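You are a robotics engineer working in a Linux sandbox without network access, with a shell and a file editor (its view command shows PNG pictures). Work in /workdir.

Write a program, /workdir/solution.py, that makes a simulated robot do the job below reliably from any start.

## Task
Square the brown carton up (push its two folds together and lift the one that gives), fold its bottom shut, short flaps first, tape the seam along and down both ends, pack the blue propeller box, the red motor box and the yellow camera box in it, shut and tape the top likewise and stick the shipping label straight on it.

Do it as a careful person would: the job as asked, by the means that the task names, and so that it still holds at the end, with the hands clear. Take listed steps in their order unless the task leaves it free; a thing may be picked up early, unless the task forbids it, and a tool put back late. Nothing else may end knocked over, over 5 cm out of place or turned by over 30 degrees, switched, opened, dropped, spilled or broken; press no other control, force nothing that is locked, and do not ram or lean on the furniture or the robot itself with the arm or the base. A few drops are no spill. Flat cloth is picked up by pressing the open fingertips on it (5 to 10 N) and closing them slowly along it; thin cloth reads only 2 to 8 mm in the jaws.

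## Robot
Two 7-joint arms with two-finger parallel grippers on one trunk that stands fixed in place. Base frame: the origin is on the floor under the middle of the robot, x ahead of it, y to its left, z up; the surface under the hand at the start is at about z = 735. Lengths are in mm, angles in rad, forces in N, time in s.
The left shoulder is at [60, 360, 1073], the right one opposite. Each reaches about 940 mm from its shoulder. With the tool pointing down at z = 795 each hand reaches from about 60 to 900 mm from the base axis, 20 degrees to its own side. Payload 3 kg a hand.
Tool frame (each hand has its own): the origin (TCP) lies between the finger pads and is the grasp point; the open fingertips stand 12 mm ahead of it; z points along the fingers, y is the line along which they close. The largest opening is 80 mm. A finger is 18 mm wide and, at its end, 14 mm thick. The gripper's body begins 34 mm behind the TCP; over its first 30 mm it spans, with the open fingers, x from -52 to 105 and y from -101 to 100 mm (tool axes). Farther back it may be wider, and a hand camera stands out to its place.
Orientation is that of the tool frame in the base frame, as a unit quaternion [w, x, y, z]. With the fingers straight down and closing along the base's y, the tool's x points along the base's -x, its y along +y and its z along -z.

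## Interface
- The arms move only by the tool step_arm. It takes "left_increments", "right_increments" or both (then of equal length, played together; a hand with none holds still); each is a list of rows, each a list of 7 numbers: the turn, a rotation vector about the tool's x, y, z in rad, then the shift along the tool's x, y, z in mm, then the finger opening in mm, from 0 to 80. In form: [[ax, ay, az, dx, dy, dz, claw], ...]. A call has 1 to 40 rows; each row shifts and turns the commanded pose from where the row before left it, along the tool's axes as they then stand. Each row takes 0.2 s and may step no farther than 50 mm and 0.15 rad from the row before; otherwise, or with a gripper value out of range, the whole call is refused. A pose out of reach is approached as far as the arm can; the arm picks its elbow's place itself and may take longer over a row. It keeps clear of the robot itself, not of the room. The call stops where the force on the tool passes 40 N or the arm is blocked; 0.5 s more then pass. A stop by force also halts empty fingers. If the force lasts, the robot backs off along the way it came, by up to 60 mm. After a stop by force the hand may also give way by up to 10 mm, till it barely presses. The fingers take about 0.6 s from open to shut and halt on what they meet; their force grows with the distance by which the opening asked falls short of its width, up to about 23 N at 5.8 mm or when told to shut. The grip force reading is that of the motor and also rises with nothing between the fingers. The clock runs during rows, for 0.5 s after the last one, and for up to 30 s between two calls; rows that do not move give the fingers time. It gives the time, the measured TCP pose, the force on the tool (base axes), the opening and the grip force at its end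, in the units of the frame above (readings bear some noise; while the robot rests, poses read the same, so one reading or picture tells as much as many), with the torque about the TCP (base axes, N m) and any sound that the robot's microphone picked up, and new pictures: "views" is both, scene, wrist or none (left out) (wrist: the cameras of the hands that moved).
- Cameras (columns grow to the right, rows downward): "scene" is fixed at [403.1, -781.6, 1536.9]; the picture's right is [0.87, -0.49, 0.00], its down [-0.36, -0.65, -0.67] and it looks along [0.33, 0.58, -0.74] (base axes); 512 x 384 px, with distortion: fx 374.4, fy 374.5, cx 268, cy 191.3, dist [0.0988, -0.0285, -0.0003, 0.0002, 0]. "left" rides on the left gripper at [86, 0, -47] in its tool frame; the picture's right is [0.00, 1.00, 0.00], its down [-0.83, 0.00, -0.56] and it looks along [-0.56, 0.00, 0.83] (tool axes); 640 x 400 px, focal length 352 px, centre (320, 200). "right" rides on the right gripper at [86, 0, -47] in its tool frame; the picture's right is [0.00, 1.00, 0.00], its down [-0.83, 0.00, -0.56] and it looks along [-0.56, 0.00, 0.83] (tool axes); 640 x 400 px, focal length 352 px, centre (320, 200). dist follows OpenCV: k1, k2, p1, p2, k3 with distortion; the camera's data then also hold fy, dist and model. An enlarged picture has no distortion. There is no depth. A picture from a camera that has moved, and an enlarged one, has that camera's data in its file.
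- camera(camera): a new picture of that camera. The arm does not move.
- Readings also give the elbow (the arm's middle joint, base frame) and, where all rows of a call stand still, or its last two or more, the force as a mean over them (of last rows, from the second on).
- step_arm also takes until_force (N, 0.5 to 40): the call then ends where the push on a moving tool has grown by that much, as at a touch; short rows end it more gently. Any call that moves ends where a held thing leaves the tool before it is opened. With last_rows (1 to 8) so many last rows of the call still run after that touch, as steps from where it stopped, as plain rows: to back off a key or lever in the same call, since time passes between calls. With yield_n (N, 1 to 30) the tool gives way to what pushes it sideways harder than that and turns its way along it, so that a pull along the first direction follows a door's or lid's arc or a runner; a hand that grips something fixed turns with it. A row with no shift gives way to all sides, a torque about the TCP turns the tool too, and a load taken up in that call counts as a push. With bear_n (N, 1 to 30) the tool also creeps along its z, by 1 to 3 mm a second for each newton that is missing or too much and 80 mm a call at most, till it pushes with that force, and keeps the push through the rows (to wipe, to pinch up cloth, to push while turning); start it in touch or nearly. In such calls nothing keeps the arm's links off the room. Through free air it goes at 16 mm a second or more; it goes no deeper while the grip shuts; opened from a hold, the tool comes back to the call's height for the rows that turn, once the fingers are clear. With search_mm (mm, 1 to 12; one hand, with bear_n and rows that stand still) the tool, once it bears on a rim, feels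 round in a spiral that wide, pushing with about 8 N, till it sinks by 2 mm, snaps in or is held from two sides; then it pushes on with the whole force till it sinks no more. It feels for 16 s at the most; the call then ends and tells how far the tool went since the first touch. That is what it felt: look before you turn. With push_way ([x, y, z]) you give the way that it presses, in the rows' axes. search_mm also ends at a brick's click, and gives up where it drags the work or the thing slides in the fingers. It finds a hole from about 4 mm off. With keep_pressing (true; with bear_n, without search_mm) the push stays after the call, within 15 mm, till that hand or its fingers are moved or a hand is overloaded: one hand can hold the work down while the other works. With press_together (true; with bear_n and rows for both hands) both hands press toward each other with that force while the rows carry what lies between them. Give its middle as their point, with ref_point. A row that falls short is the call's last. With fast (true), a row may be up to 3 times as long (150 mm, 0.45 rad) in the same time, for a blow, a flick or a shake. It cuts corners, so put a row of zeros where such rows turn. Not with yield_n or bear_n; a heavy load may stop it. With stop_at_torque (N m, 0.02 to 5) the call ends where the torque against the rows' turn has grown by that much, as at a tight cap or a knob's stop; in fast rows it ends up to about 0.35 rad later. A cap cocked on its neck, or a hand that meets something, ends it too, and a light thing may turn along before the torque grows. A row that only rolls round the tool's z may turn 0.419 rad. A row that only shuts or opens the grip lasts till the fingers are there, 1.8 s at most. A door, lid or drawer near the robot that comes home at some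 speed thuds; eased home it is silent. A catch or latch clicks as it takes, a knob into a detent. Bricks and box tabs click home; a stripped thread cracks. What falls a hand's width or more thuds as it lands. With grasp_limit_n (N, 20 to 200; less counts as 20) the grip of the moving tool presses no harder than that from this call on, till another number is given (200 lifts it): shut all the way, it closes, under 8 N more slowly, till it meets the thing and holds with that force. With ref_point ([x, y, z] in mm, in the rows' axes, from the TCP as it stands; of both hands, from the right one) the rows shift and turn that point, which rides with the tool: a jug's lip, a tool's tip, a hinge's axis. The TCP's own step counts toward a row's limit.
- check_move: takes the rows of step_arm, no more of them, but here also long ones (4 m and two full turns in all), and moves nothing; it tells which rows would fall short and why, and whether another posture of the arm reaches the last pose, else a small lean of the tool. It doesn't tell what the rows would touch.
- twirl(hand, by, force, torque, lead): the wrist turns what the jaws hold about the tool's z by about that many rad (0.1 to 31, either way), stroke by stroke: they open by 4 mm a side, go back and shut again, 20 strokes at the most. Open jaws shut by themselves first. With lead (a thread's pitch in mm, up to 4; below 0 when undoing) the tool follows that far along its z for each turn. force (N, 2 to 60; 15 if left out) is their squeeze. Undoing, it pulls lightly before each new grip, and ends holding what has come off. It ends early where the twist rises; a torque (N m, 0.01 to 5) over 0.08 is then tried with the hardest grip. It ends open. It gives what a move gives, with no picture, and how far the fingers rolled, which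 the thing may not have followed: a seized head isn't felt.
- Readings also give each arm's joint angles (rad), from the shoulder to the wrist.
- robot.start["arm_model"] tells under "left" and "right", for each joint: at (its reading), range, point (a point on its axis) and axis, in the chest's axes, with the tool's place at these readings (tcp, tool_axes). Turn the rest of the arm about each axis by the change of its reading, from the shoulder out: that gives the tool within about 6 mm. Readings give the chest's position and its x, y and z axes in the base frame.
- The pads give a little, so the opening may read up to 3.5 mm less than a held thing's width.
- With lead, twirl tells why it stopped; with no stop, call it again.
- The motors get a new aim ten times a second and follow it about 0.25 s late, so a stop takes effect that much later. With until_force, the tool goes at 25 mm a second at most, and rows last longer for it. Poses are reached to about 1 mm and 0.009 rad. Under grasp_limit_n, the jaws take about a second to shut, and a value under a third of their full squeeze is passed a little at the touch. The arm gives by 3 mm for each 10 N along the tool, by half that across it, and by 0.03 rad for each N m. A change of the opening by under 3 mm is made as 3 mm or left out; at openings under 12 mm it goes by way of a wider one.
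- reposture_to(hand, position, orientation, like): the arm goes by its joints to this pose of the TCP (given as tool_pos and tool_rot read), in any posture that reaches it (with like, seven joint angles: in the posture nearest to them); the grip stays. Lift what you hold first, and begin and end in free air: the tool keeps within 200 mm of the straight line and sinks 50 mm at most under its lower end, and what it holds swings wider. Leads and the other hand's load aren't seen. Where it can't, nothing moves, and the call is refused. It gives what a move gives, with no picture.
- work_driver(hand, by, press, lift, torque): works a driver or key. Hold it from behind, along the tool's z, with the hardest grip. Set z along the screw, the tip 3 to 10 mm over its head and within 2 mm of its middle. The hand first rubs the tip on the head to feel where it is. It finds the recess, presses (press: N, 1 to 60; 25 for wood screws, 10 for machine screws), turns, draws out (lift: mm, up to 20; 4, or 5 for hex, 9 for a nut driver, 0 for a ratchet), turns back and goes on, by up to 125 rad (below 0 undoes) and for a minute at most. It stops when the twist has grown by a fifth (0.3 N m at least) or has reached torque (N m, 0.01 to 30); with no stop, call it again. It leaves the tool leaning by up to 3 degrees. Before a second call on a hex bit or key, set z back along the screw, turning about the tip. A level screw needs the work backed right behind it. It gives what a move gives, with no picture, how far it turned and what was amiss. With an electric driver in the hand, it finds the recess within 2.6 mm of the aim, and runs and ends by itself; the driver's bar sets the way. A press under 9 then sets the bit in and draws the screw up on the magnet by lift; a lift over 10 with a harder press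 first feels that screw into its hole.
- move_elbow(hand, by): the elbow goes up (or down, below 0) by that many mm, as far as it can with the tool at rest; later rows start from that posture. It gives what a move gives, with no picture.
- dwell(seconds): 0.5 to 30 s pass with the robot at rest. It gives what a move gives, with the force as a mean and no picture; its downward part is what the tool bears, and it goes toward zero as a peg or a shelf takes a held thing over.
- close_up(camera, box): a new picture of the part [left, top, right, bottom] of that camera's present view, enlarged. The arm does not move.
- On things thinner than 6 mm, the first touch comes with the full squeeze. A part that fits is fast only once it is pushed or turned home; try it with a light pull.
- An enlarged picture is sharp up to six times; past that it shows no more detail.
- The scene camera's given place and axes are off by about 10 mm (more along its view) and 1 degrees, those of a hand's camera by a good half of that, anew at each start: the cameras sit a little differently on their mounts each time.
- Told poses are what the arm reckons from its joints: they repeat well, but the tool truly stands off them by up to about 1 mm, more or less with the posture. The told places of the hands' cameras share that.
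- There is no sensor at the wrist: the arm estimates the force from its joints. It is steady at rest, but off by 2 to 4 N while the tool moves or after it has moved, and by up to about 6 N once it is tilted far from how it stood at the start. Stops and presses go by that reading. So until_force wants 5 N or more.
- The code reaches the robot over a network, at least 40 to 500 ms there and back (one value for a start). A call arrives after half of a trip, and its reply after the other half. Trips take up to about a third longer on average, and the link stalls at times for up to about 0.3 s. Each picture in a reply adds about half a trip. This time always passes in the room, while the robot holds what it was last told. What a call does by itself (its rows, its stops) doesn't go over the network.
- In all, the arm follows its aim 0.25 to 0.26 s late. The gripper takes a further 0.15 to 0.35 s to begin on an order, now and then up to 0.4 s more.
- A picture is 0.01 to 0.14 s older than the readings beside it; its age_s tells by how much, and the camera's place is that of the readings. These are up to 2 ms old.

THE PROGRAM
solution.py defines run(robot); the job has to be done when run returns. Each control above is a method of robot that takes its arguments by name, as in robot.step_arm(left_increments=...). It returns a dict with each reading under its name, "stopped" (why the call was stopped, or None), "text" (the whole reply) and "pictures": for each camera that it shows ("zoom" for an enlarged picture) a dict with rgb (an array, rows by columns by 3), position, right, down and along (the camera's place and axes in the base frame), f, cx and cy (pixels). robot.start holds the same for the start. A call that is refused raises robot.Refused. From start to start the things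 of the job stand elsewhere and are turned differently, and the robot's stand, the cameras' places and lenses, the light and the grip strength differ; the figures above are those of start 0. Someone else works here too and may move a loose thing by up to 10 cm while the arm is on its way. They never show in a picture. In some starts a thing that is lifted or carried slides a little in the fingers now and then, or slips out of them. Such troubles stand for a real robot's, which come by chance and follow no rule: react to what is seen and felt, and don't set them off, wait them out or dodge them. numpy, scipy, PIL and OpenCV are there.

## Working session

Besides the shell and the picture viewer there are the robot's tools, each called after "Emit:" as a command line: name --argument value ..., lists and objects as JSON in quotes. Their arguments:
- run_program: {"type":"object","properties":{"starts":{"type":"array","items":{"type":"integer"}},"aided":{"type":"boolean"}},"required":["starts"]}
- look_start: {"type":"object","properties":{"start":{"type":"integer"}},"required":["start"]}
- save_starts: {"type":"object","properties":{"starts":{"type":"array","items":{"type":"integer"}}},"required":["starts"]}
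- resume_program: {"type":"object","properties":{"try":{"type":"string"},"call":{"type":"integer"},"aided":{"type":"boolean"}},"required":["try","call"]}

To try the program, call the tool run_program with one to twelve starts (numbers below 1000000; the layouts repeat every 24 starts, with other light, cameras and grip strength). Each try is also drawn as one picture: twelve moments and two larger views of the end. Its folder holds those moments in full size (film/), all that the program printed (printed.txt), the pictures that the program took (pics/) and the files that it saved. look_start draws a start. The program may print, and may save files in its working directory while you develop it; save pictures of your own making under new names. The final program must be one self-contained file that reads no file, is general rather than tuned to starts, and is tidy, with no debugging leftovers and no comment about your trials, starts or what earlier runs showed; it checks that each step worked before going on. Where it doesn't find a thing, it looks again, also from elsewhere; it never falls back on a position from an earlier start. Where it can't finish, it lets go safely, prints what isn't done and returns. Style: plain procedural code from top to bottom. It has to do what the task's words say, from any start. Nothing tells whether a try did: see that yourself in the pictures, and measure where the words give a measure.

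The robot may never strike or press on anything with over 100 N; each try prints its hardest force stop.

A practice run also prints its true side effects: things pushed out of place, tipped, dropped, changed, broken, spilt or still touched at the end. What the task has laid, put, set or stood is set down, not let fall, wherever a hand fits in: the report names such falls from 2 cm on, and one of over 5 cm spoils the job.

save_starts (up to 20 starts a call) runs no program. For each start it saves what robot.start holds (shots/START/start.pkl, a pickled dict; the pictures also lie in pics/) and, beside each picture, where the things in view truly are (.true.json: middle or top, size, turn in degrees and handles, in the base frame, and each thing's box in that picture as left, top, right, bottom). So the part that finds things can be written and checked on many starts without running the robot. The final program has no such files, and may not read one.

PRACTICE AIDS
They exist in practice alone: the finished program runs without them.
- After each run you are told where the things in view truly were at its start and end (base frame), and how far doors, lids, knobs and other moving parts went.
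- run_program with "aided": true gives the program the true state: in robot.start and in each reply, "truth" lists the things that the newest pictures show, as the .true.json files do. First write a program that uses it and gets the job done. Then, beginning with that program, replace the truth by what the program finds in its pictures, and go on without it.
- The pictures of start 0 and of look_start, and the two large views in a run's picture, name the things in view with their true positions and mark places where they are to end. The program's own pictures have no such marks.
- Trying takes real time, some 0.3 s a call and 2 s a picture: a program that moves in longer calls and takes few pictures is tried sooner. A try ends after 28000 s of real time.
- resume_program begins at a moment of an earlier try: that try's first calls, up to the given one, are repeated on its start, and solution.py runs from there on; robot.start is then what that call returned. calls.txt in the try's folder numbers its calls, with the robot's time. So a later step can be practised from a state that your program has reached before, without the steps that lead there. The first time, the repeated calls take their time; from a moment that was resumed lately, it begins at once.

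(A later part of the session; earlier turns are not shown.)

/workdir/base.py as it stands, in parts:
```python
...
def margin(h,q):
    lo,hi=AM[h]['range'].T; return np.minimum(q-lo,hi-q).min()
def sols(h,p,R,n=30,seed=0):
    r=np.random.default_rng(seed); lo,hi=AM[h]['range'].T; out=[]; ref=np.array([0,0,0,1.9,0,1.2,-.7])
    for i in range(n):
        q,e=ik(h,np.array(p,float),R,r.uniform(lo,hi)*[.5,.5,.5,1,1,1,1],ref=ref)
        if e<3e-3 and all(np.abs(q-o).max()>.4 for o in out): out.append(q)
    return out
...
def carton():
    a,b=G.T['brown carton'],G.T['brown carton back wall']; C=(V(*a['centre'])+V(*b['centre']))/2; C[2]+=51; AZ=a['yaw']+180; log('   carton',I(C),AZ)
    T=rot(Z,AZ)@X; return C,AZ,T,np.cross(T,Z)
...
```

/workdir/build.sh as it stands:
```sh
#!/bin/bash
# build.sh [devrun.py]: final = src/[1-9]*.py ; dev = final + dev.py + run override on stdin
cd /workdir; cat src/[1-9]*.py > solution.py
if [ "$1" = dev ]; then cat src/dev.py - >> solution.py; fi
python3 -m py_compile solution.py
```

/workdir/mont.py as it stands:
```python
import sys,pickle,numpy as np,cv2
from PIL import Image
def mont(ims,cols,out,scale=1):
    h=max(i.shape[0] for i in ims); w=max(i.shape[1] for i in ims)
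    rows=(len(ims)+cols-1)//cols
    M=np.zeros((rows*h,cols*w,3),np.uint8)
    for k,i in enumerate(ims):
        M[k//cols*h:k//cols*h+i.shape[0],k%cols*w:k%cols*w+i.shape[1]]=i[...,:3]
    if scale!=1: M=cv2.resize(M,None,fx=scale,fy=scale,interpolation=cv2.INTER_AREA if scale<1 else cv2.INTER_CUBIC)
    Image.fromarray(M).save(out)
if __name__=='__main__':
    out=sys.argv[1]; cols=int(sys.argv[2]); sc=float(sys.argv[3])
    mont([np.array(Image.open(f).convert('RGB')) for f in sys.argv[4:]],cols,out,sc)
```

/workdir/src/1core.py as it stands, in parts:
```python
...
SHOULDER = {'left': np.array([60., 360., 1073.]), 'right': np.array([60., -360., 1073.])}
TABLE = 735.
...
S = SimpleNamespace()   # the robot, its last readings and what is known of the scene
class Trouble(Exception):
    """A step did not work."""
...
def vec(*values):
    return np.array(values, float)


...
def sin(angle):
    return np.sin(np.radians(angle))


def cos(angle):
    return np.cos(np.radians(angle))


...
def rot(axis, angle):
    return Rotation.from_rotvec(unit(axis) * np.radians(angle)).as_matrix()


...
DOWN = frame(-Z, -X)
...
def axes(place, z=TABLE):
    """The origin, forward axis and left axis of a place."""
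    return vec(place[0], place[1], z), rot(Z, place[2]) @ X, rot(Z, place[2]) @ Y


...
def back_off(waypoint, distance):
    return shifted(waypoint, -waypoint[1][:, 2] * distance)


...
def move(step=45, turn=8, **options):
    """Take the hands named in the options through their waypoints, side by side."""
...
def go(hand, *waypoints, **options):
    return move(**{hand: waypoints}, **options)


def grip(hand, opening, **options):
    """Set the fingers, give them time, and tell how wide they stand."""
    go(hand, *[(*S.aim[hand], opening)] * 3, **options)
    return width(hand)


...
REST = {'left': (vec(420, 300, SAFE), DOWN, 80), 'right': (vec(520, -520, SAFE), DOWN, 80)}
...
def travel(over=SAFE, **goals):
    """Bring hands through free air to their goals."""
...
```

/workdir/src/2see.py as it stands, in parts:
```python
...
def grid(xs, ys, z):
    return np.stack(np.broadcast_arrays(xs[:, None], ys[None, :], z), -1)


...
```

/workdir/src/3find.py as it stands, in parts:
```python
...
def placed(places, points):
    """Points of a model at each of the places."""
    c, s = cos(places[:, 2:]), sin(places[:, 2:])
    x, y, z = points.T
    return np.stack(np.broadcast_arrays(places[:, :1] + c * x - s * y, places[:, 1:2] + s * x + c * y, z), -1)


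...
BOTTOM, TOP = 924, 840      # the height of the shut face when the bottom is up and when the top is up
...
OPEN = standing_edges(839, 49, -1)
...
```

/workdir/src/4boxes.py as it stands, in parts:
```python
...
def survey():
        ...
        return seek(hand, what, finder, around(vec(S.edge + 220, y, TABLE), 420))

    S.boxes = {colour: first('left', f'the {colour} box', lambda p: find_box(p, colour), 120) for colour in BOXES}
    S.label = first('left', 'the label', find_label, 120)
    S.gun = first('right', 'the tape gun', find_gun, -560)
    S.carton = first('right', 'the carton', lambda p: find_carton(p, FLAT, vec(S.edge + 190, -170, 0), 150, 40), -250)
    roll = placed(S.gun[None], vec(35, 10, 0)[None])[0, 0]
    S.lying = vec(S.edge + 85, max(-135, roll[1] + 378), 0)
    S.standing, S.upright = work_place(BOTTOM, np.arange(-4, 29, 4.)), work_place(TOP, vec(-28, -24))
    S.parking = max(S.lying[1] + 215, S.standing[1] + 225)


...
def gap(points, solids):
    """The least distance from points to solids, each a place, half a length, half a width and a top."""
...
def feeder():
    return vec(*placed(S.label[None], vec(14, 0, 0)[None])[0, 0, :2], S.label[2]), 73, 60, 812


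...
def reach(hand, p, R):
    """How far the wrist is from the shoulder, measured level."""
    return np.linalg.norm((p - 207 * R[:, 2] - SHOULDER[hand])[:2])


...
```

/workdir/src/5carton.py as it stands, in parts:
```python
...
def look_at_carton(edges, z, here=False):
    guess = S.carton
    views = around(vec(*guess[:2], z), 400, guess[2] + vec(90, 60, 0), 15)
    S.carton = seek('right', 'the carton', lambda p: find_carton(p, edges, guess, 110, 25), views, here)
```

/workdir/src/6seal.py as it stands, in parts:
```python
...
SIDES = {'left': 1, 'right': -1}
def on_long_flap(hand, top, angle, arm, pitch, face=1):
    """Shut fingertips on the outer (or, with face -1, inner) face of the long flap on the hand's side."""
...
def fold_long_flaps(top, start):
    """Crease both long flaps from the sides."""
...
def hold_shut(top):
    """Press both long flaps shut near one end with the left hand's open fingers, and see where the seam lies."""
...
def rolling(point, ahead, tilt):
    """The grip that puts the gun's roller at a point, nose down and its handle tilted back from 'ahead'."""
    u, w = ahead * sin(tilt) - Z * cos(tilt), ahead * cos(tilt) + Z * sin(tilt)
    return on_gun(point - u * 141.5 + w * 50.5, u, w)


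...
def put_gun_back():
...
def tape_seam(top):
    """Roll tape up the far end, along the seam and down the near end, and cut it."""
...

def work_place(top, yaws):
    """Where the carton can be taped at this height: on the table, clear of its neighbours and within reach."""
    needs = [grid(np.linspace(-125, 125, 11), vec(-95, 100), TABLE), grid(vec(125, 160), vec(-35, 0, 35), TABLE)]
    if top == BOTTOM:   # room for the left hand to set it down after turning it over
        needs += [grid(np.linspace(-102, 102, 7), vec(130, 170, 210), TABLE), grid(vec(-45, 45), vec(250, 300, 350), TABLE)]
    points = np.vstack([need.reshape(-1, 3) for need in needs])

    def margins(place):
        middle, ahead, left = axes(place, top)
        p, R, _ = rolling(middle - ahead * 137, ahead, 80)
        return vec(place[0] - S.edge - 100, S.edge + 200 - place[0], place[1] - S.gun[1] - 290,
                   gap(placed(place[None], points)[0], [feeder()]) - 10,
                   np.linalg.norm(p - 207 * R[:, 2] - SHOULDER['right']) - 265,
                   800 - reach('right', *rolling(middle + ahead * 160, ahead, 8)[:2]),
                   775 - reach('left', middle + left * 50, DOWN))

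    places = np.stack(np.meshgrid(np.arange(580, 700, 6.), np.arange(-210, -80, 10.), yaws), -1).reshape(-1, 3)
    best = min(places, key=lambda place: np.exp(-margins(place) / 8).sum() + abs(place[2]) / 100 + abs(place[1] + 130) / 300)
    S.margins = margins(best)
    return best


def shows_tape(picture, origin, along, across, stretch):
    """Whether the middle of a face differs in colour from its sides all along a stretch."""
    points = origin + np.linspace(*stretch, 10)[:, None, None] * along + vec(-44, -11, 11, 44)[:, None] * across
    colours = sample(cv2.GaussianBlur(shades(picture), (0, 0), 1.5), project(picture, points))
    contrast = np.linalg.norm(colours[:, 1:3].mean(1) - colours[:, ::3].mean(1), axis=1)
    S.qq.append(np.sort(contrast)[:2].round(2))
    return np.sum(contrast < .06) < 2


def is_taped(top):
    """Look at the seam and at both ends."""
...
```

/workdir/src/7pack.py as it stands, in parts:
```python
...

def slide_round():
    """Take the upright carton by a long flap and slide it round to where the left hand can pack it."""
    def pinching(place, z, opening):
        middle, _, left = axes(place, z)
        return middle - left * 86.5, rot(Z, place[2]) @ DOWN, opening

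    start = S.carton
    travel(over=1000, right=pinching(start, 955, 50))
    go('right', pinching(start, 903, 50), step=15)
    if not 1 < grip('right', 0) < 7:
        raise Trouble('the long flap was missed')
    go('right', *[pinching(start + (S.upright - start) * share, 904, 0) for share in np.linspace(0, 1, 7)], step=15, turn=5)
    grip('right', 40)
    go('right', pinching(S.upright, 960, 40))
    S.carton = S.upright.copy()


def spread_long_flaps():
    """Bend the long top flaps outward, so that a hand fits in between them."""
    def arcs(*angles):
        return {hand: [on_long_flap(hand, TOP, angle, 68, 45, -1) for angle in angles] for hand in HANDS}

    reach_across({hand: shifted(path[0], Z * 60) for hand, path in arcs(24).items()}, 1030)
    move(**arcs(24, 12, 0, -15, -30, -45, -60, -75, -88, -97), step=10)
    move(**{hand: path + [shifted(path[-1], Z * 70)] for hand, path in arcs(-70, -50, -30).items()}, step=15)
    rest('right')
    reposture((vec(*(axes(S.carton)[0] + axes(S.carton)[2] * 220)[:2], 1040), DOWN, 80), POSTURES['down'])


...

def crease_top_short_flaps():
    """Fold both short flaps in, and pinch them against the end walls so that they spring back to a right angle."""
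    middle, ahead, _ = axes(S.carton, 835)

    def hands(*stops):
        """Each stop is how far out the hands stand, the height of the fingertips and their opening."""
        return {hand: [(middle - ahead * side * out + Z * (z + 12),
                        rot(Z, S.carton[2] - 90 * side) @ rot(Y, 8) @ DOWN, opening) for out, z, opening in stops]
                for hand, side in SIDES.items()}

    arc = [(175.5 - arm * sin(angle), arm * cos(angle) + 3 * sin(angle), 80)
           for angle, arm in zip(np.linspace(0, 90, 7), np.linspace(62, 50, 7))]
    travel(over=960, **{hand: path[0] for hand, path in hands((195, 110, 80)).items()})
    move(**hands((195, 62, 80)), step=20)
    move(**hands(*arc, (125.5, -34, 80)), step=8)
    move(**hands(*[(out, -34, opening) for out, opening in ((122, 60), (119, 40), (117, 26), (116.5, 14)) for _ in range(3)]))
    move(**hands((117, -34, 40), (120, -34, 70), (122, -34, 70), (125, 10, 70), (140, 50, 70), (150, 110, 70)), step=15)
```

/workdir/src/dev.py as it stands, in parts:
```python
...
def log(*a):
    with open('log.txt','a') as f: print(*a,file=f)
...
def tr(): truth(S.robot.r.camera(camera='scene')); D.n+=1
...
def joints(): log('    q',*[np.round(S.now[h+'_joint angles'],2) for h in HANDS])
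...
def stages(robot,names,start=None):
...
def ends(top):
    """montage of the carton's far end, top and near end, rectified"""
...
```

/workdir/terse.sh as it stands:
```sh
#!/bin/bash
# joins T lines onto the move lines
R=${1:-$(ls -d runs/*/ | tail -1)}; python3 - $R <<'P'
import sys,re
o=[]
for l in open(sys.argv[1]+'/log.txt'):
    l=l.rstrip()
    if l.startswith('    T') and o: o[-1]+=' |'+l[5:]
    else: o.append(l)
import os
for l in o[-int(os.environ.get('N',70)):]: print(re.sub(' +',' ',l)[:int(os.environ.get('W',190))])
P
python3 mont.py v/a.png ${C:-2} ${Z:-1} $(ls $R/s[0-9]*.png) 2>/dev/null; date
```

```bash
cd /workdir && grep -h "heard" runs/063_start19/log.txt | cut -c1-140; cat > t.py <<'E'
exec(open('off.py').read()); import kin
def fam(h,w,q0):
    out=[]
    for q3 in (-1.2,-.6,0,.6,1.2):
      for q2 in(-.3,.4):
        ref=np.array(q0); ref[2]=q3; ref[0]=-q3; ref[1]=q2
        q,e=kin.ik(h,w[0],w[1],ref,ref=ref,marg=0.0,it=60)
        if e<3e-3: out.append((round(float(kin.margin(h,q)),2),np.round(q,1).tolist()))
    return sorted(out,reverse=True)[:2]
for c in ((620,-130,-24),(620,-130,-12),(660,-130,-24),(660,-130,-12),(660,-130,0),(620,-130,10),(600,-130,24)):
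    m,a,l=axes(vec(*c),TOP); print(c)
    for x,z,t in((-113,5,55),(-137,-8,85),(-122,-60,85)):
        print('  ',t,z,fam('right',rolling(m+a*x+Z*z,a,t),[0,0,0,2.7,2.3,1,-.6]))
E
python3 t.py
```

```text
#126 r(702,-88,1103) e(2,0,0) F(4,0,-6) g24 M-0.51 gf20  heard: rip, rip
#128 r(700,-88,1122) e(1,0,7) F(1,-2,8) g22 M0.44 gf20  heard: rip
#130 r(660,-106,1122) e(1,-1,7) F(2,0,9) g22 M0.11 gf21  heard: rip
#134 r(385,-221,1074) e(21,7,13) F(0,-2,-1) g23 M-0.07 gf20  heard: rip, rip, rip, rip
#135 r(365,-229,1063) e(0,-1,2) F(1,-1,-2) g23 M0.02 gf20  heard: rip
#144 r(309,-252,967) e(-2,-1,2) F(-8,-5,-2) g24 M0.85 gf20 j4!0.14  heard: rip
#146 r(309,-252,916) e(-2,-2,2) F(-5,-5,-4) g24 M0.78 gf20  heard: rip
#158 l(532,-13,1030) e(0,0,-1) F(0,-1,1) g0 r(573,-413,1159) e(0,-1,1) F(1,1,-5) g24 M0.30 gf20  heard: snap
(620, -130, -24)
   55 5 []
   85 -8 []
   85 -60 [(0.15, [-0.3, 0.9, 0.8, 2.8, 2.7, 1.5, -2.1]), (0.0, [-0.0, 0.7, 0.7, 2.8, 2.9, 1.6, -1.9])]
(620, -130, -12)
   55 5 [(0.18, [-1.5, 0.6, 1.9, 2.9, 2.5, 0.7, -1.1]), (0.15, [1.3, -0.4, -0.9, 2.9, 2.4, 0.8, -0.9])]
   85 -8 [(0.06, [-0.6, 0.5, 1.0, 3.0, 2.5, 1.4, -1.9]), (0.03, [-0.2, 0.3, 0.7, 3.0, 2.6, 1.5, -1.7])]
   85 -60 [(0.2, [-0.6, 0.8, 0.7, 2.8, 2.3, 1.3, -2.1]), (0.17, [-0.3, 0.6, 0.6, 2.9, 2.4, 1.5, -1.9])]
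(660, -130, -24)
   55 5 [(0.02, [1.5, -0.1, -0.8, 2.7, 2.8, 0.9, -0.9]), (0.02, [1.5, -0.1, -0.9, 2.7, 2.8, 0.9, -0.9])]
   85 -8 [(0.0, [-0.4, 0.6, 1.0, 2.8, 2.9, 1.4, -2.0])]
   85 -60 [(0.17, [-0.3, 0.8, 0.8, 2.7, 2.7, 1.4, -2.1]), (0.04, [-0.0, 0.7, 0.6, 2.7, 2.8, 1.5, -1.9])]
(660, -130, -12)
   55 5 [(0.27, [-1.4, 0.5, 1.8, 2.8, 2.4, 0.7, -1.0]), (0.24, [1.4, -0.3, -1.0, 2.8, 2.4, 0.9, -0.8])]
   85 -8 [(0.15, [-0.7, 0.5, 1.0, 2.9, 2.4, 1.3, -1.9]), (0.12, [-0.2, 0.3, 0.7, 2.9, 2.5, 1.5, -1.7])]
   85 -60 [(0.28, [-0.6, 0.8, 0.8, 2.8, 2.3, 1.3, -2.0]), (0.25, [-0.2, 0.6, 0.5, 2.8, 2.4, 1.5, -1.8])]
(660, -130, 0)
   55 5 [(0.23, [-1.6, 0.6, 1.8, 2.8, 1.8, 0.7, -0.7]), (0.22, [1.3, -0.3, -1.1, 2.8, 1.8, 1.0, -0.6])]
   85 -8 [(0.14, [-1.0, 0.5, 1.0, 2.9, 1.9, 1.1, -1.7]), (0.13, [-0.9, 0.4, 0.9, 2.9, 1.9, 1.2, -1.6])]
   85 -60 [(0.28, [-0.9, 0.8, 0.8, 2.8, 1.8, 1.1, -1.8]), (0.27, [-0.8, 0.7, 0.7, 2.8, 1.8, 1.2, -1.8])]
(620, -130, 10)
   55 5 [(0.16, [1.0, -0.3, -1.0, 2.9, 1.5, 1.1, -0.5]), (0.16, [1.0, -0.4, -1.0, 2.9, 1.5, 1.1, -0.5])]
   85 -8 [(0.1, [0.5, 0.3, -0.5, 2.9, 1.7, 1.7, -1.5]), (0.1, [0.5, 0.3, -0.6, 2.9, 1.7, 1.7, -1.5])]
   85 -60 [(0.24, [0.4, 0.5, -0.4, 2.8, 1.7, 1.8, -1.6]), (0.24, [-0.1, 0.5, -0.0, 2.8, 1.6, 1.6, -1.6])]
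(600, -130, 24)
   55 5 [(0.33, [-1.2, -0.1, 1.0, 2.7, 1.2, 1.7, -0.6]), (0.33, [-1.3, -0.1, 1.1, 2.7, 1.2, 1.7, -0.6])]
   85 -8 [(0.31, [0.7, 0.5, -0.9, 2.7, 1.3, 2.0, -1.5]), (0.29, [0.3, 0.4, -0.6, 2.7, 1.2, 1.8, -1.5])]
   85 -60 [(0.42, [0.6, 0.8, -0.8, 2.6, 1.4, 2.0, -1.6]), (0.42, [0.5, 0.7, -0.7, 2.6, 1.4, 2.0, -1.6])]
```

```bash
cd /workdir
python3 - <<'E'
def sub(f,a,b,n=1):
    s=open(f).read(); assert s.count(a)==n,(f,a,s.count(a)); open(f,'w').write(s.replace(a,b))
s=open('src/6seal.py').read()
i=s.index('def work_place'); j=s.index('def shows_tape')
s=s[:i]+'''def taping_place():
    """Where the carton will stand: on the table, clear of its neighbours and within reach of both hands."""
    needs = [grid(np.linspace(-125, 125, 11), vec(-95, 100), TABLE), grid(vec(125, 160), vec(-35, 0, 35), TABLE),
             grid(np.linspace(-102, 102, 7), vec(130, 170, 210), TABLE), grid(vec(-45, 45), vec(250, 300, 350), TABLE)]
    points = np.vstack([need.reshape(-1, 3) for need in needs])     # the carton, the gun's nose and the left hand

    def margins(place):
        middle, ahead, left = axes(place, BOTTOM)
        p, R, _ = rolling(middle - ahead * 137, ahead, 80)
        return vec(place[0] - S.edge - 100, S.edge + 200 - place[0], place[1] - S.gun[1] - 290,
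                   gap(placed(place[None], points)[0], [feeder()]) - 10,
                   np.linalg.norm(p - 207 * R[:, 2] - SHOULDER['right']) - 265,
                   800 - reach('right', *rolling(middle + ahead * 160, ahead, 8)[:2]),
                   775 - reach('left', middle + left * 50, DOWN))

    places = np.stack(np.meshgrid(np.arange(580, 700, 6.), np.arange(-210, -80, 10.), np.arange(0, 29, 4.)), -1)
    return min(places.reshape(-1, 3),
               key=lambda place: np.exp(-margins(place) / 8).sum() + abs(place[2]) / 100 + abs(place[1] + 130) / 300)


'''+s[j:]
open('src/6seal.py','w').write(s)
sub('src/4boxes.py','''    S.standing, S.upright = work_place(BOTTOM, np.arange(-4, 29, 4.)), work_place(TOP, vec(-28, -24))
''','''    S.standing = taping_place()
    S.upright = vec(S.standing[0] - 6, -120, -24)
''')
s=open('src/7pack.py').read()
i=s.index('def crease_top_short_flaps')
s=s[:i]+'''def crease_top_short_flaps():
    """Fold both short flaps in and pinch them to the end walls, so that they spring back to a right angle.

    While it is held so, the carton is slid back to where it can be taped.
    """
    def hands(*stops):
        """Each stop is a place, how far out the hands stand, the height of the fingertips and their opening."""
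        return {hand: [(axes(place, 847 + z)[0] - axes(place)[1] * side * out,
                        rot(Z, place[2] - 90 * side) @ rot(Y, 8) @ DOWN, opening) for place, out, z, opening in stops]
                for hand, side in SIDES.items()}

    start, goal = S.carton, S.standing
    arc = [(start, 175.5 - arm * sin(angle), arm * cos(angle) + 3 * sin(angle), 80)
           for angle, arm in zip(np.linspace(0, 90, 7), np.linspace(62, 50, 7))]
    travel(over=960, **{hand: path[0] for hand, path in hands((start, 195, 110, 80)).items()})
    move(**hands((start, 195, 62, 80)), step=20)
    move(**hands(*arc, (start, 125.5, -34, 80)), step=8)
    move(**hands(*[(start, out, -34, opening) for out, opening in ((122, 60), (119, 40), (117, 26), (116.5, 14)) for _ in range(3)]))
    move(**hands(*[(start + (goal - start) * share, 116.5, -34, 14) for share in np.linspace(0, 1, 9)]), step=12)
    move(**hands(*[(goal, *stop) for stop in ((117, -34, 40), (120, -34, 70), (122, -34, 70), (125, 10, 70), (140, 50, 70),
                                              (150, 110, 70))]), step=15)
    S.carton = goal.copy()
'''
open('src/7pack.py','w').write(s)
E
./build.sh dev <<'E'
def shorts(): look_at_carton(OPEN,TOP); crease_top_short_flaps(); joints()
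def longs(): fold_long_flaps(TOP,-49); tr(); hold_shut(TOP)
def tape(): tape_seam(TOP); put_gun_back(); log(is_taped(TOP),S.qq); ends(TOP)
def run(robot): stages(robot,['shorts','longs','tape'],'/workdir/runs/071_start19/mark_others.pkl')
E
```

```text
(no output)
```

Emit:
resume_program --try "071_start19" --call 271 --aided true

```text
start 19: the program ran to its end; ended at 705 s after 12 calls; force stops 0; side effects: order carton right is still touched; order carton left is still touched; order carton left top is still touched; order carton right top is still touched; picture: runs/075_start19/film.png
truly, at the start (base frame, mm): brown carton middle [684.0, -137.0, 737.0], turned -121.0 degrees; blue propeller box middle [490.0, 69.0, 750.0], turned 89.0 degrees; brown carton inside top [646.0, -114.0, 823.0], turned -121.0 degrees; red motor box middle [598.0, 295.0, 752.0], turned -165.0 degrees; yellow camera box middle [572.0, 103.0, 752.0], turned -160.0 degrees; shipping label middle [752.0, 120.0, 810.0], turned -97.0 degrees; brown carton back bottom flap middle [515.0, -233.0, 747.0], turned to 0.0 degrees (shut 90.0, open 0.0); brown carton right bottom flap middle [500.0, -265.0, 740.0], turned to -0.0 degrees (shut 90.0, open 0.0); brown carton back wall middle [596.0, -282.0, 747.0], turned to 178.0 degrees (shut 90.0, open 0.0); label feeder middle [778.0, 117.0, 772.0], turned -97.0 degrees; brown carton right wall middle [577.0, -312.0, 740.0], turned to 2.0 degrees (shut 90.0, open 0.0); brown carton front bottom flap middle [604.0, -88.0, 737.0], turned to 0.0 degrees (shut 90.0, open 0.0); brown carton left bottom flap middle [625.0, -60.0, 744.0], turned to 0.0 degrees (shut 90.0, open 0.0); brown carton left wall middle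 [702.0, -107.0, 744.0], turned to 2.0 degrees (shut 90.0, open 0.0); brown carton back top flap middle [676.0, -331.0, 747.0], turned to 0.0 degrees (shut 90.0, open 0.0); brown carton right top flap middle [654.0, -359.0, 740.0], turned to -0.0 degrees (shut 90.0, open 0.0)
truly, at the end (base frame, mm): brown carton middle [604.0, -215.0, 787.0], turned 173.0 degrees; blue propeller box middle [613.0, -130.0, 754.0], turned -97.0 degrees; brown carton inside top [615.0, -129.0, 743.0], turned 173.0 degrees; red motor box middle [618.0, -90.0, 786.0], turned -97.0 degrees; yellow camera box middle [609.0, -165.0, 786.0], turned 83.0 degrees; brown carton right top flap middle [505.0, -115.0, 793.0], turned to 161.4 degrees (shut 90.0, open 0.0); brown carton left top flap middle [720.0, -142.0, 793.0], turned to 162.2 degrees (shut 90.0, open 0.0); brown carton right wall middle [491.0, -113.0, 787.0], turned to 87.7 degrees (shut 90.0, open 0.0); brown carton left wall middle [733.0, -144.0, 787.0], turned to 87.7 degrees (shut 90.0, open 0.0); brown carton right bottom flap middle [534.0, -117.0, 740.0], turned to 89.7 degrees (shut 90.0, open 0.0); brown carton left bottom flap middle [690.0, -140.0, 741.0], turned to 89.7 degrees (shut 90.0, open 0.0); brown carton back bottom flap middle [614.0, -85.0, 737.0], turned to 90.0 degrees (shut 90.0, open 0.0); brown carton front bottom flap middle [610.0, -172.0, 737.0], turned to 90.0 degrees (shut 90.0, open 0.0); brown carton back wall middle [620.0, -42.0, 787.0], turned to 92.3 degrees (shut 90.0, open 0.0); brown carton front top flap middle [600.0, -247.0, 867.0], turned to -48.6 degrees (shut 90.0, open 0.0); brown carton back top flap middle [624.0, -10.0, 867.0], turned to -48.7 degrees (shut 90.0, open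 0.0)
truly, parts that move: brown carton back bottom flap turns from 90 (shut) to 0 (open) degrees: 0 at the start, 0 to 90 on the way, 90 at the end; brown carton right bottom flap turns from 90 (shut) to 0 (open) degrees: -0 at the start, -0 to 89.8 on the way, 89.7 at the end; brown carton back wall turns from 90 (shut) to 0 (open) degrees: 178 at the start, 92.3 to 178 on the way, 92.3 at the end; brown carton right wall turns from 90 (shut) to 0 (open) degrees: 2 at the start, 2 to 87.7 on the way, 87.7 at the end; brown carton front bottom flap turns from 90 (shut) to 0 (open) degrees: 0 at the start, 0 to 90 on the way, 90 at the end; brown carton left bottom flap turns from 90 (shut) to 0 (open) degrees: 0 at the start, 0 to 89.8 on the way, 89.7 at the end; brown carton left wall turns from 90 (shut) to 0 (open) degrees: 2 at the start, 2 to 87.7 on the way, 87.7 at the end; brown carton back top flap turns from 90 (shut) to 0 (open) degrees: 0 at the start, -48.8 to 0 on the way, -48.7 at the end
```

```bash
cd /workdir && N=110 W=170 C=1 ./terse.sh
```

```text
#272 r(545,-298,1102) e(0,0,0) F(1,-1,0) g80
#274 l(443,-48,957) e(0,1,0) F(1,0,1) g79 r(799,-211,957) e(1,0,0) F(3,2,3) g80 j1!0.00
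#275 r(521,-520,1090) e(1,0,0) F(2,-1,2) g80
#276 r(521,-520,1090) e(1,0,0) F(2,-1,2) g80
#277 r(798,-210,1005) e(278,310,-85) F(2,1,2) g80
#278 r(798,-211,957) e(-1,0,0) F(2,1,2) g80
#279 l(444,-48,909) e(0,1,0) F(1,0,0) g79 r(798,-211,909) e(0,0,0) F(2,1,2) g80
#280 l(508,-77,815) e(1,1,2) F(2,-1,3) g80 r(734,-182,816) e(-1,0,3) F(1,0,8) g80
#281 l(516,-80,813) e(1,2,0) F(3,1,2) g16 r(726,-179,813) e(-1,0,0) F(1,-2,3) g15
#282 l(498,-114,813) e(6,63,0) F(1,1,1) g15 r(728,-144,813) e(23,-62,0) F(1,-1,2) g15 stopped in row 9 (left hand): the arm was blocked (arm near the other arm); the comm
FAIL Trouble('a move was stopped: stopped in row 9 (left hand): the arm was blocked (arm near the other arm); the commanded pose is now the measured one') [('shorts', 139
 q [ 0.5 0.74 0.39 1.73 -0.48 0.87 -0.54] [-0.33 1.15 0.97 1.42 -1.09 1.23 -0.6 ]
 snap s01 | (604,-215,787,173,90) bbF=90 fbF=90 ftF=-49 lbF=90 ltF=162 lW=88 rbF=90 rtF=161
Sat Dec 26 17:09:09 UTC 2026
```

```bash
cd /workdir && python3 - <<'E'
s=open('src/7pack.py').read()
i=s.index('def crease_top_short_flaps')
s=s[:i]+'''def crease_top_short_flaps():
    """Fold both short flaps in, and pinch them against the end walls so that they spring back to a right angle."""
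    middle, ahead, _ = axes(S.carton, 847)

    def hands(*stops):
        """Each stop is how far out the hands stand, the height of the fingertips and their opening."""
        return {hand: [(middle - ahead * side * out + Z * z, rot(Z, S.carton[2] - 90 * side) @ rot(Y, 8) @ DOWN, opening)
                       for out, z, opening in stops] for hand, side in SIDES.items()}

    travel(over=960, **{hand: path[0] for hand, path in hands((157, 110, 0)).items()})
    move(**hands((157, 62, 0)), step=20)
    move(**hands((135, 62, 0), (130, 59, 20), (128, 52, 43), (126, 42, 60), (125.5, 30, 74), (125.5, 16, 80), (125.5, 3, 80)), step=4)
    move(**hands((125.5, -34, 80)), step=8)
    move(**hands(*[(out, -34, opening) for out, opening in ((122, 60), (119, 40), (117, 26), (116.5, 14)) for _ in range(3)]))
    move(**hands((117, -34, 40), (120, -34, 70), (122, -34, 70), (125, 10, 70), (135, 50, 70), (140, 110, 70)), step=15)
'''
i=s.index('def slide_round'); j=s.index('def spread_long_flaps')
s=s[:i]+'''def slide(goal, spread):
    """Take the upright carton by its right long flap, which is spread by this angle, and slide it to a place."""
    def pinching(place, arm, opening):
        middle, ahead, left = axes(place, TOP - 1)
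        R = rot(ahead, spread) @ rot(Z, place[2]) @ DOWN
        return middle - left * 86.5 - R @ Z * arm, R, opening

    start = S.carton
    travel(over=990, right=pinching(start, 120, 50))
    go('right', pinching(start, 66, 50), step=15)
    if not 1 < grip('right', 0) < 7:
        raise Trouble('the long flap was missed')
    go('right', *[pinching(start + (goal - start) * share, 66, 0) for share in np.linspace(0, 1, 7)], step=15, turn=5)
    grip('right', 40)
    go('right', pinching(goal, 125, 40))
    S.carton = goal.copy()


'''+s[j:]
open('src/7pack.py','w').write(s)
E
./build.sh dev <<'E'
def shorts(): look_at_carton(OPEN,TOP); crease_top_short_flaps(); tr(); travel(over=960,left=REST['left']); slide(S.standing,49); joints()
def longs(): fold_long_flaps(TOP,-49); tr(); hold_shut(TOP)
def tape(): tape_seam(TOP); put_gun_back(); log(is_taped(TOP),S.qq); ends(TOP)
def run(robot): stages(robot,['shorts','longs','tape'],'/workdir/runs/071_start19/mark_others.pkl')
E
```

```text
(no output)
```

Emit:
resume_program --try "071_start19" --call 271 --aided true

```text
start 19: the program ran to its end; ended at 932 s after 91 calls; force stops 0; side effects: none; picture: runs/076_start19/film.png
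truly, at the start (base frame, mm): brown carton middle [684.0, -137.0, 737.0], turned -121.0 degrees; blue propeller box middle [490.0, 69.0, 750.0], turned 89.0 degrees; brown carton inside top [646.0, -114.0, 823.0], turned -121.0 degrees; red motor box middle [598.0, 295.0, 752.0], turned -165.0 degrees; yellow camera box middle [572.0, 103.0, 752.0], turned -160.0 degrees; shipping label middle [752.0, 120.0, 810.0], turned -97.0 degrees; brown carton back bottom flap middle [515.0, -233.0, 747.0], turned to 0.0 degrees (shut 90.0, open 0.0); brown carton right bottom flap middle [500.0, -265.0, 740.0], turned to -0.0 degrees (shut 90.0, open 0.0); brown carton back wall middle [596.0, -282.0, 747.0], turned to 178.0 degrees (shut 90.0, open 0.0); label feeder middle [778.0, 117.0, 772.0], turned -97.0 degrees; brown carton right wall middle [577.0, -312.0, 740.0], turned to 2.0 degrees (shut 90.0, open 0.0); brown carton front bottom flap middle [604.0, -88.0, 737.0], turned to 0.0 degrees (shut 90.0, open 0.0); brown carton left bottom flap middle [625.0, -60.0, 744.0], turned to 0.0 degrees (shut 90.0, open 0.0); brown carton left wall middle [702.0, -107.0, 744.0], turned to 2.0 degrees (shut 90.0, open 0.0); brown carton back top flap middle [676.0, -331.0, 747.0], turned to 0.0 degrees (shut 90.0, open 0.0); brown carton right top flap middle [654.0, -359.0, 740.0], turned to -0.0 degrees (shut 90.0, open 0.0)
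truly, at the end (base frame, mm): brown carton middle [606.0, 6.0, 787.0], turned -133.0 degrees; blue propeller box middle [542.0, 60.0, 754.0], turned -42.0 degrees; red motor box middle [508.0, 87.0, 786.0], turned -42.0 degrees; yellow camera box middle [566.0, 34.0, 786.0], turned 136.0 degrees; shipping label middle [752.0, 120.0, 810.0], turned -97.0 degrees; brown carton back top flap middle [487.0, 107.0, 878.0], turned to 22.8 degrees (shut 90.0, open 0.0); brown carton back wall middle [475.0, 119.0, 787.0], turned to 92.3 degrees (shut 90.0, open 0.0); brown carton left top flap middle [595.0, 119.0, 835.0], turned to 88.9 degrees (shut 90.0, open 0.0); brown carton front top flap middle [582.0, 29.0, 865.0], turned to 51.0 degrees (shut 90.0, open 0.0); brown carton left wall middle [623.0, 152.0, 787.0], turned to 87.7 degrees (shut 90.0, open 0.0); brown carton right top flap middle [486.0, 6.0, 835.0], turned to 88.3 degrees (shut 90.0, open 0.0); brown carton back bottom flap middle [506.0, 89.0, 737.0], turned to 90.0 degrees (shut 90.0, open 0.0); brown carton left bottom flap middle [595.0, 119.0, 740.0], turned to 89.7 degrees (shut 90.0, open 0.0); brown carton right wall middle [458.0, -27.0, 787.0], turned to 87.7 degrees (shut 90.0, open 0.0)
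truly, parts that move: brown carton back bottom flap turns from 90 (shut) to 0 (open) degrees: 0 at the start, 0 to 90.1 on the way, 90 at the end; brown carton right bottom flap turns from 90 (shut) to 0 (open) degrees: -0 at the start, -0 to 89.8 on the way, 89.7 at the end; brown carton back wall turns from 90 (shut) to 0 (open) degrees: 178 at the start, 92.2 to 178 on the way, 92.3 at the end; brown carton right wall turns from 90 (shut) to 0 (open) degrees: 2 at the start, 2 to 87.8 on the way, 87.7 at the end; brown carton front bottom flap turns from 90 (shut) to 0 (open) degrees: 0 at the start, 0 to 90 on the way, 90 at the end; brown carton left bottom flap turns from 90 (shut) to 0 (open) degrees: 0 at the start, 0 to 89.8 on the way, 89.7 at the end; brown carton left wall turns from 90 (shut) to 0 (open) degrees: 2 at the start, 2 to 87.8 on the way, 87.7 at the end; brown carton back top flap turns from 90 (shut) to 0 (open) degrees: 0 at the start, -48.8 to 82.7 on the way, 22.8 at the end
```

```bash
cd /workdir && N=110 W=170 C=1 ./terse.sh
```

```text
#272 r(546,-298,1102) e(1,0,0) F(1,-1,0) g80
#274 l(478,-64,957) e(0,1,0) F(1,0,1) g0 r(765,-195,957) e(1,0,0) F(3,2,2) g0 j1!0.05
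#275 r(520,-520,1091) e(0,0,1) F(2,1,2) g0
#276 r(520,-520,1091) e(0,0,1) F(1,1,2) g0
#277 r(764,-195,1005) e(244,325,-85) F(2,0,1) g0
#278 r(763,-194,956) e(-1,1,0) F(1,0,2) g0
#279 l(478,-65,909) e(0,1,0) F(0,0,0) g0 r(763,-195,910) e(-1,0,1) F(0,1,3) g0
#280 l(509,-79,852) e(2,0,2) F(4,-1,4) g80 r(733,-181,852) e(-2,1,2) F(-2,1,8) g80
#281 l(507,-78,815) e(1,0,2) F(2,0,4) g80 r(735,-182,815) e(0,0,2) F(1,0,8) g80
#282 l(515,-81,813) e(0,1,0) F(3,0,0) g16 r(726,-179,812) e(-1,-1,-1) F(0,1,1) g15
#283 l(494,-72,956) e(1,1,-1) F(1,1,0) g70 r(747,-188,957) e(-1,0,0) F(2,0,2) g70 | (587,-211,787,156,90) bbF=90 btF=-49 ftF=-48 lbF=90 ltF=92 lW=88 rbF=90 rtF=93
#285 l(420,300,1090) e(0,0,0) F(1,0,0) g80
#286 r(547,-292,918) e(-1,-1,0) F(1,-1,0) g50
#287 r(564,-255,882) e(-1,0,0) F(2,-3,0) g50
#288 r(564,-255,882) e(-1,-1,0) F(2,-3,0) g3
#289 r(652,-255,882) e(-1,0,0) F(1,-1,1) g3
#290 r(652,-255,882) e(-1,0,0) F(1,0,1) g40
#291 r(671,-296,921) e(-1,-1,0) F(0,0,1) g40
 q [-0.11 -0.6 0.25 2.58 0.15 1.16 0.04] [-1. 1.17 1.23 1.64 -0.26 1.29 -0.22] | (636,-207,787,-157,90) fbF=90 ftF=-49
 carton est [ 598. -130. 24.] q0.84 true front ([636.0, -207.0, 787.0], -157.0) back [652.0, -50.0, 787.0]
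== shorts call 292 t=728
#293 l(420,300,1090) e(0,0,0) F(0,1,1) g0
#294 l(476,142,1030) e(56,-158,-60) F(0,1,1) g0
#295 l(512,64,982) e(-10,22,97) F(1,2,1) g0 r(674,-302,971) e(-1,-1,85) F(0,0,0) g0
#296 l(521,42,884) e(-1,0,-1) F(0,1,2) g0 j6!0.00 r(674,-302,885) e(-1,0,0) F(0,2,-1) g0
#297 l(420,300,1089) e(0,0,-1) F(-1,1,0) g0
#298 l(420,300,1089) e(0,0,-1) F(-1,0,0) g0
#299 l(521,42,1015) e(101,-258,-75) F(1,0,0) g0
#300 l(521,41,885) e(0,-1,0) F(1,0,2) g0 j6!0.01
#301 r(675,-301,885) e(1,1,0) F(0,-1,0) g0
#302 l(537,7,861) e(0,0,0) F(2,1,1) g0 j6!0.01 r(659,-267,862) e(0,1,0) F(1,0,0) g0
#303 l(581,-91,860) e(1,0,2) F(0,2,7) g0 j6!0.09 r(616,-168,860) e(0,1,2) F(-1,-2,7) g0
#304 l(549,-17,926) e(1,0,0) F(0,1,0) g0 j6!0.06 r(648,-242,926) e(0,1,0) F(0,-1,0) g0 | btF=35 ftF=35 rtF=92
#306 r(674,-298,1082) e(1,0,0) F(1,0,2) g80
#307 l(548,-16,989) e(0,1,-1) F(0,0,0) g70
#308 l(472,-55,990) e(-76,-37,0) F(1,1,0) g70
#309 l(520,-165,934) e(0,-1,0) F(1,0,0) g70
#310 l(521,-165,889) e(0,-1,1) F(1,1,3) g36
#311 l(521,-169,864) e(1,-4,20) F(0,-2,33) g35 | (628,-201,787,-160,90) btF=47 ftF=77 lbF=90 ltF=89 rtF=89
 carton est [ 593.8 -122. 19.8] q0.64 true front ([628.0, -201.0, 787.0], -160.0) back [562.0, -40.0, 787.0]
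== longs call 313 t=799
#314 r(505,-484,1000) e(0,1,1) F(2,-1,1) g80
#315 r(504,-486,999) e(0,-1,0) F(2,-1,2) g80
#317 r(633,-508,914) e(0,0,0) F(0,-1,2) g60
#319 r(505,-486,999) e(-1,-1,0) F(3,-2,1) g80
#321 r(632,-507,809) e(0,0,0) F(2,0,2) g60
#322 r(632,-507,764) e(0,0,0) F(1,0,2) g60
#323 r(632,-507,764) e(0,0,0) F(0,1,0) g22 M-0.23 gf20
#324 r(632,-507,803) e(0,0,-1) F(3,-2,-3) g22 M-0.00 gf20
#325 r(746,-68,972) e(1,-1,1) F(0,-2,-3) g22 M0.03 gf20
#326 r(731,-74,972) e(0,-1,0) F(0,0,-4) g22 M0.12 gf20
#327 r(714,-80,973) e(1,-1,2) F(5,2,-4) g23 M-0.40 gf20 heard: rip
#328 r(709,-82,1022) e(1,-1,2) F(4,1,-5) g24 M-0.33 gf20 heard: rip, rip
#329 r(708,-82,1033) e(1,0,2) F(3,2,-2) g24 M-0.22 gf20
#330 r(667,-97,1033) e(2,-1,2) F(6,3,-5) g29 M-0.66 gf20
#331 l(443,51,893) e(1,0,0) F(2,-1,1) g37
#332 r(386,-198,989) e(21,6,12) F(1,0,-4) g22 M0.51 gf20 heard: snap
#333 r(366,-206,978) e(0,-1,2) F(0,-1,-5) g22 M0.36 gf19 j4!0.10
#334 l(600,-69,877) e(0,-5,7) F(-2,-3,14) g0
#335 l(600,-67,875) e(1,-3,6) F(1,-11,20) g0
#336 l(603,-62,853) e(3,2,8) F(3,0,26) g0
#337 r(296,-231,882) e(-1,-2,1) F(0,-2,-3) g22 M0.44 gf20 j4!0.06
#338 r(311,-226,883) e(0,-2,2) F(-1,-2,-4) g22 M0.44 gf21 j4!0.08
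#339 r(311,-226,831) e(0,-2,2) F(-1,-2,-3) g22 M0.35 gf19
#340 r(394,-196,946) e(0,-2,2) F(1,-1,-7) g22 M0.35 gf20
#341 l(530,128,935) e(-1,4,-10) F(1,0,-1) g0 r(564,-400,1076) e(-1,-2,2) F(-2,0,-5) g22 M0.37 gf20
#342 r(629,-508,786) e(-1,-1,2) F(2,-1,-2) g22 M0.48 gf20
#343 r(629,-508,766) e(-1,-1,1) F(1,-1,-2) g22 M-0.15 gf20
#344 r(630,-508,766) e(-1,-1,1) F(0,-1,0) g60
#345 r(631,-508,896) e(0,-1,1) F(1,0,2) g60
#346 l(418,305,1079) e(-2,5,-11) F(0,0,0) g79 r(656,-298,1084) e(-1,-3,2) F(1,0,1) g80
#347 l(419,300,1090) e(-1,0,0) F(0,0,0) g79
#348 r(656,-295,1082) e(0,0,0) F(1,0,0) g80
#350 r(656,-295,1082) e(0,0,0) F(1,0,0) g80
#352 r(561,-303,1082) e(0,1,0) F(1,1,1) g80
#354 r(420,-185,1082) e(0,0,-1) F(2,1,2) g80
#356 r(685,-374,1168) e(0,0,0) F(1,0,-1) g80
#358 r(547,-386,1169) e(0,0,1) F(2,0,-1) g80
#360 r(342,-213,1168) e(0,0,0) F(2,-1,2) g80 j3!0.13
FAIL Trouble('the carton was not found') [('tape', 1391), ('is_taped', 1114), ('look_at_carton', 950), ('seek', 596)]
 q [ 0.32 -0.6 -0.14 2.59 -0.08 1.15 0.23] [-2.05 1.06 2.74 2.65 -0.5 1.3 0.58]
 snap s01 | (606,6,787,-133,90) btF=23 ftF=51 lW=88 rtF=88
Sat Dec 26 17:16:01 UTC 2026
```

```bash
cd /workdir && cat > t.py <<'E'
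exec(open('off.py').read()); import kin
def best(h,w):
    o=kin.sols(h,w[0],w[1],n=16); return [(np.round(q,1).tolist(),round(float(kin.margin(h,q)),2)) for q in o][:3]
for c in ((598,-130,24),(586,-170,24)):
    S.carton=vec(*c); print(c)
    w=on_long_flap('left',TOP,-61,55,32); b=back_off(w,45); m,a,l=axes(S.carton)
    for nm,x in (('touch',w),('back',b),('up',(vec(*b[0][:2],1000),w[1])),('up+110',(vec(*(b[0]+l*110)[:2],1030),w[1]))):
        print(' ',nm,x[0].round(),best('left',x))
E
python3 t.py; grep -h " l(" runs/062_start19/log.txt | tail -9 | cut -c1-150
```

```text
(598, -130, 24)
  touch [537.   7. 861.] [([-0.7, 1.3, 1.1, 2.0, -2.6, 0.1, -2.0], 0.27), ([0.2, 0.4, 0.3, 2.2, 2.2, 0.5, 0.4], 0.64)]
  back [521.  42. 885.] [([-0.8, 1.2, 1.2, 2.2, -2.5, 0.1, -2.1], 0.33), ([0.2, 0.3, 0.3, 2.3, 2.2, 0.6, 0.4], 0.69)]
  up [ 521.   42. 1000.] [([-0.9, 0.9, 1.3, 2.2, -2.1, -0.1, -2.2], 0.5), ([0.3, 0.0, 0.3, 2.4, 1.9, 0.5, 0.8], 0.64), ([2.3, -0.6, -2.0, 2.5, -1.0, -0.4, -3.2], 0.23)]
  up+110 [ 477.  142. 1030.] [([-1.5, 1.1, 1.5, 2.7, -1.4, 0.1, -3.2], 0.35), ([1.8, -0.6, -1.7, 2.5, -2.1, -0.3, -2.3], 0.24), ([0.2, -0.3, 0.1, 2.7, 1.7, 0.7, 1.0], 0.36)]
(586, -170, 24)
  touch [525. -33. 861.] [([-0.6, 1.3, 1.1, 2.0, -2.7, 0.1, -1.9], 0.19), ([0.3, 0.5, 0.3, 2.2, 2.3, 0.5, 0.3], 0.54)]
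  back [509.   2. 885.] [([-0.8, 1.2, 1.2, 2.1, -2.6, 0.1, -1.9], 0.23), ([0.3, 0.3, 0.3, 2.3, 2.3, 0.5, 0.4], 0.6)]
  up [ 509.    2. 1000.] [([-0.8, 0.9, 1.3, 2.2, -2.3, 0.0, -2.0], 0.58), ([0.3, 0.0, 0.3, 2.3, 2.0, 0.5, 0.8], 0.69), ([2.5, -0.6, -2.0, 2.5, -0.8, -0.4, -3.3], 0.17)]
  up+110 [ 465.  102. 1030.] [([-1.3, 0.8, 1.5, 2.5, -2.0, -0.2, -2.3], 0.41), ([0.3, -0.3, 0.2, 2.7, 1.8, 0.6, 1.0], 0.38), ([1.8, -0.8, -1.7, 2.5, -1.8, -0.1, -2.5], 0.43)]
#89 l(563,-52,983) e(0,-1,2) F(0,0,1) g30  
#90 l(563,-50,1040) e(0,0,-1) F(2,0,0) g30  
#92 l(536,11,1054) e(0,0,50) F(1,1,1) g0 r(661,-271,1054) e(1,0,50) F(-1,-1,-1) g0  
#93 l(536,10,1004) e(1,-1,0) F(1,1,2) g0 r(662,-271,1005) e(1,0,1) F(-1,0,0) g0  
#94 l(551,-24,980) e(1,0,0) F(2,2,2) g0 r(646,-236,981) e(1,0,0) F(0,0,0) g0  
#95 l(580,-91,945) e(0,0,2) F(0,1,8) g0 r(617,-169,945) e(1,0,3) F(0,-3,6) g0  
#96 l(548,-18,1009) e(0,0,0) F(1,1,2) g0 r(649,-243,1010) e(1,0,1) F(0,1,0) g0  
#97 l(520,-165,1018) e(-1,0,-1) F(1,-1,1) g70 r(674,-298,1167) e(1,1,1) F(1,0,0) g80  
#98 l(521,-166,936) e(0,-1,9) F(2,0,19) g29  
```

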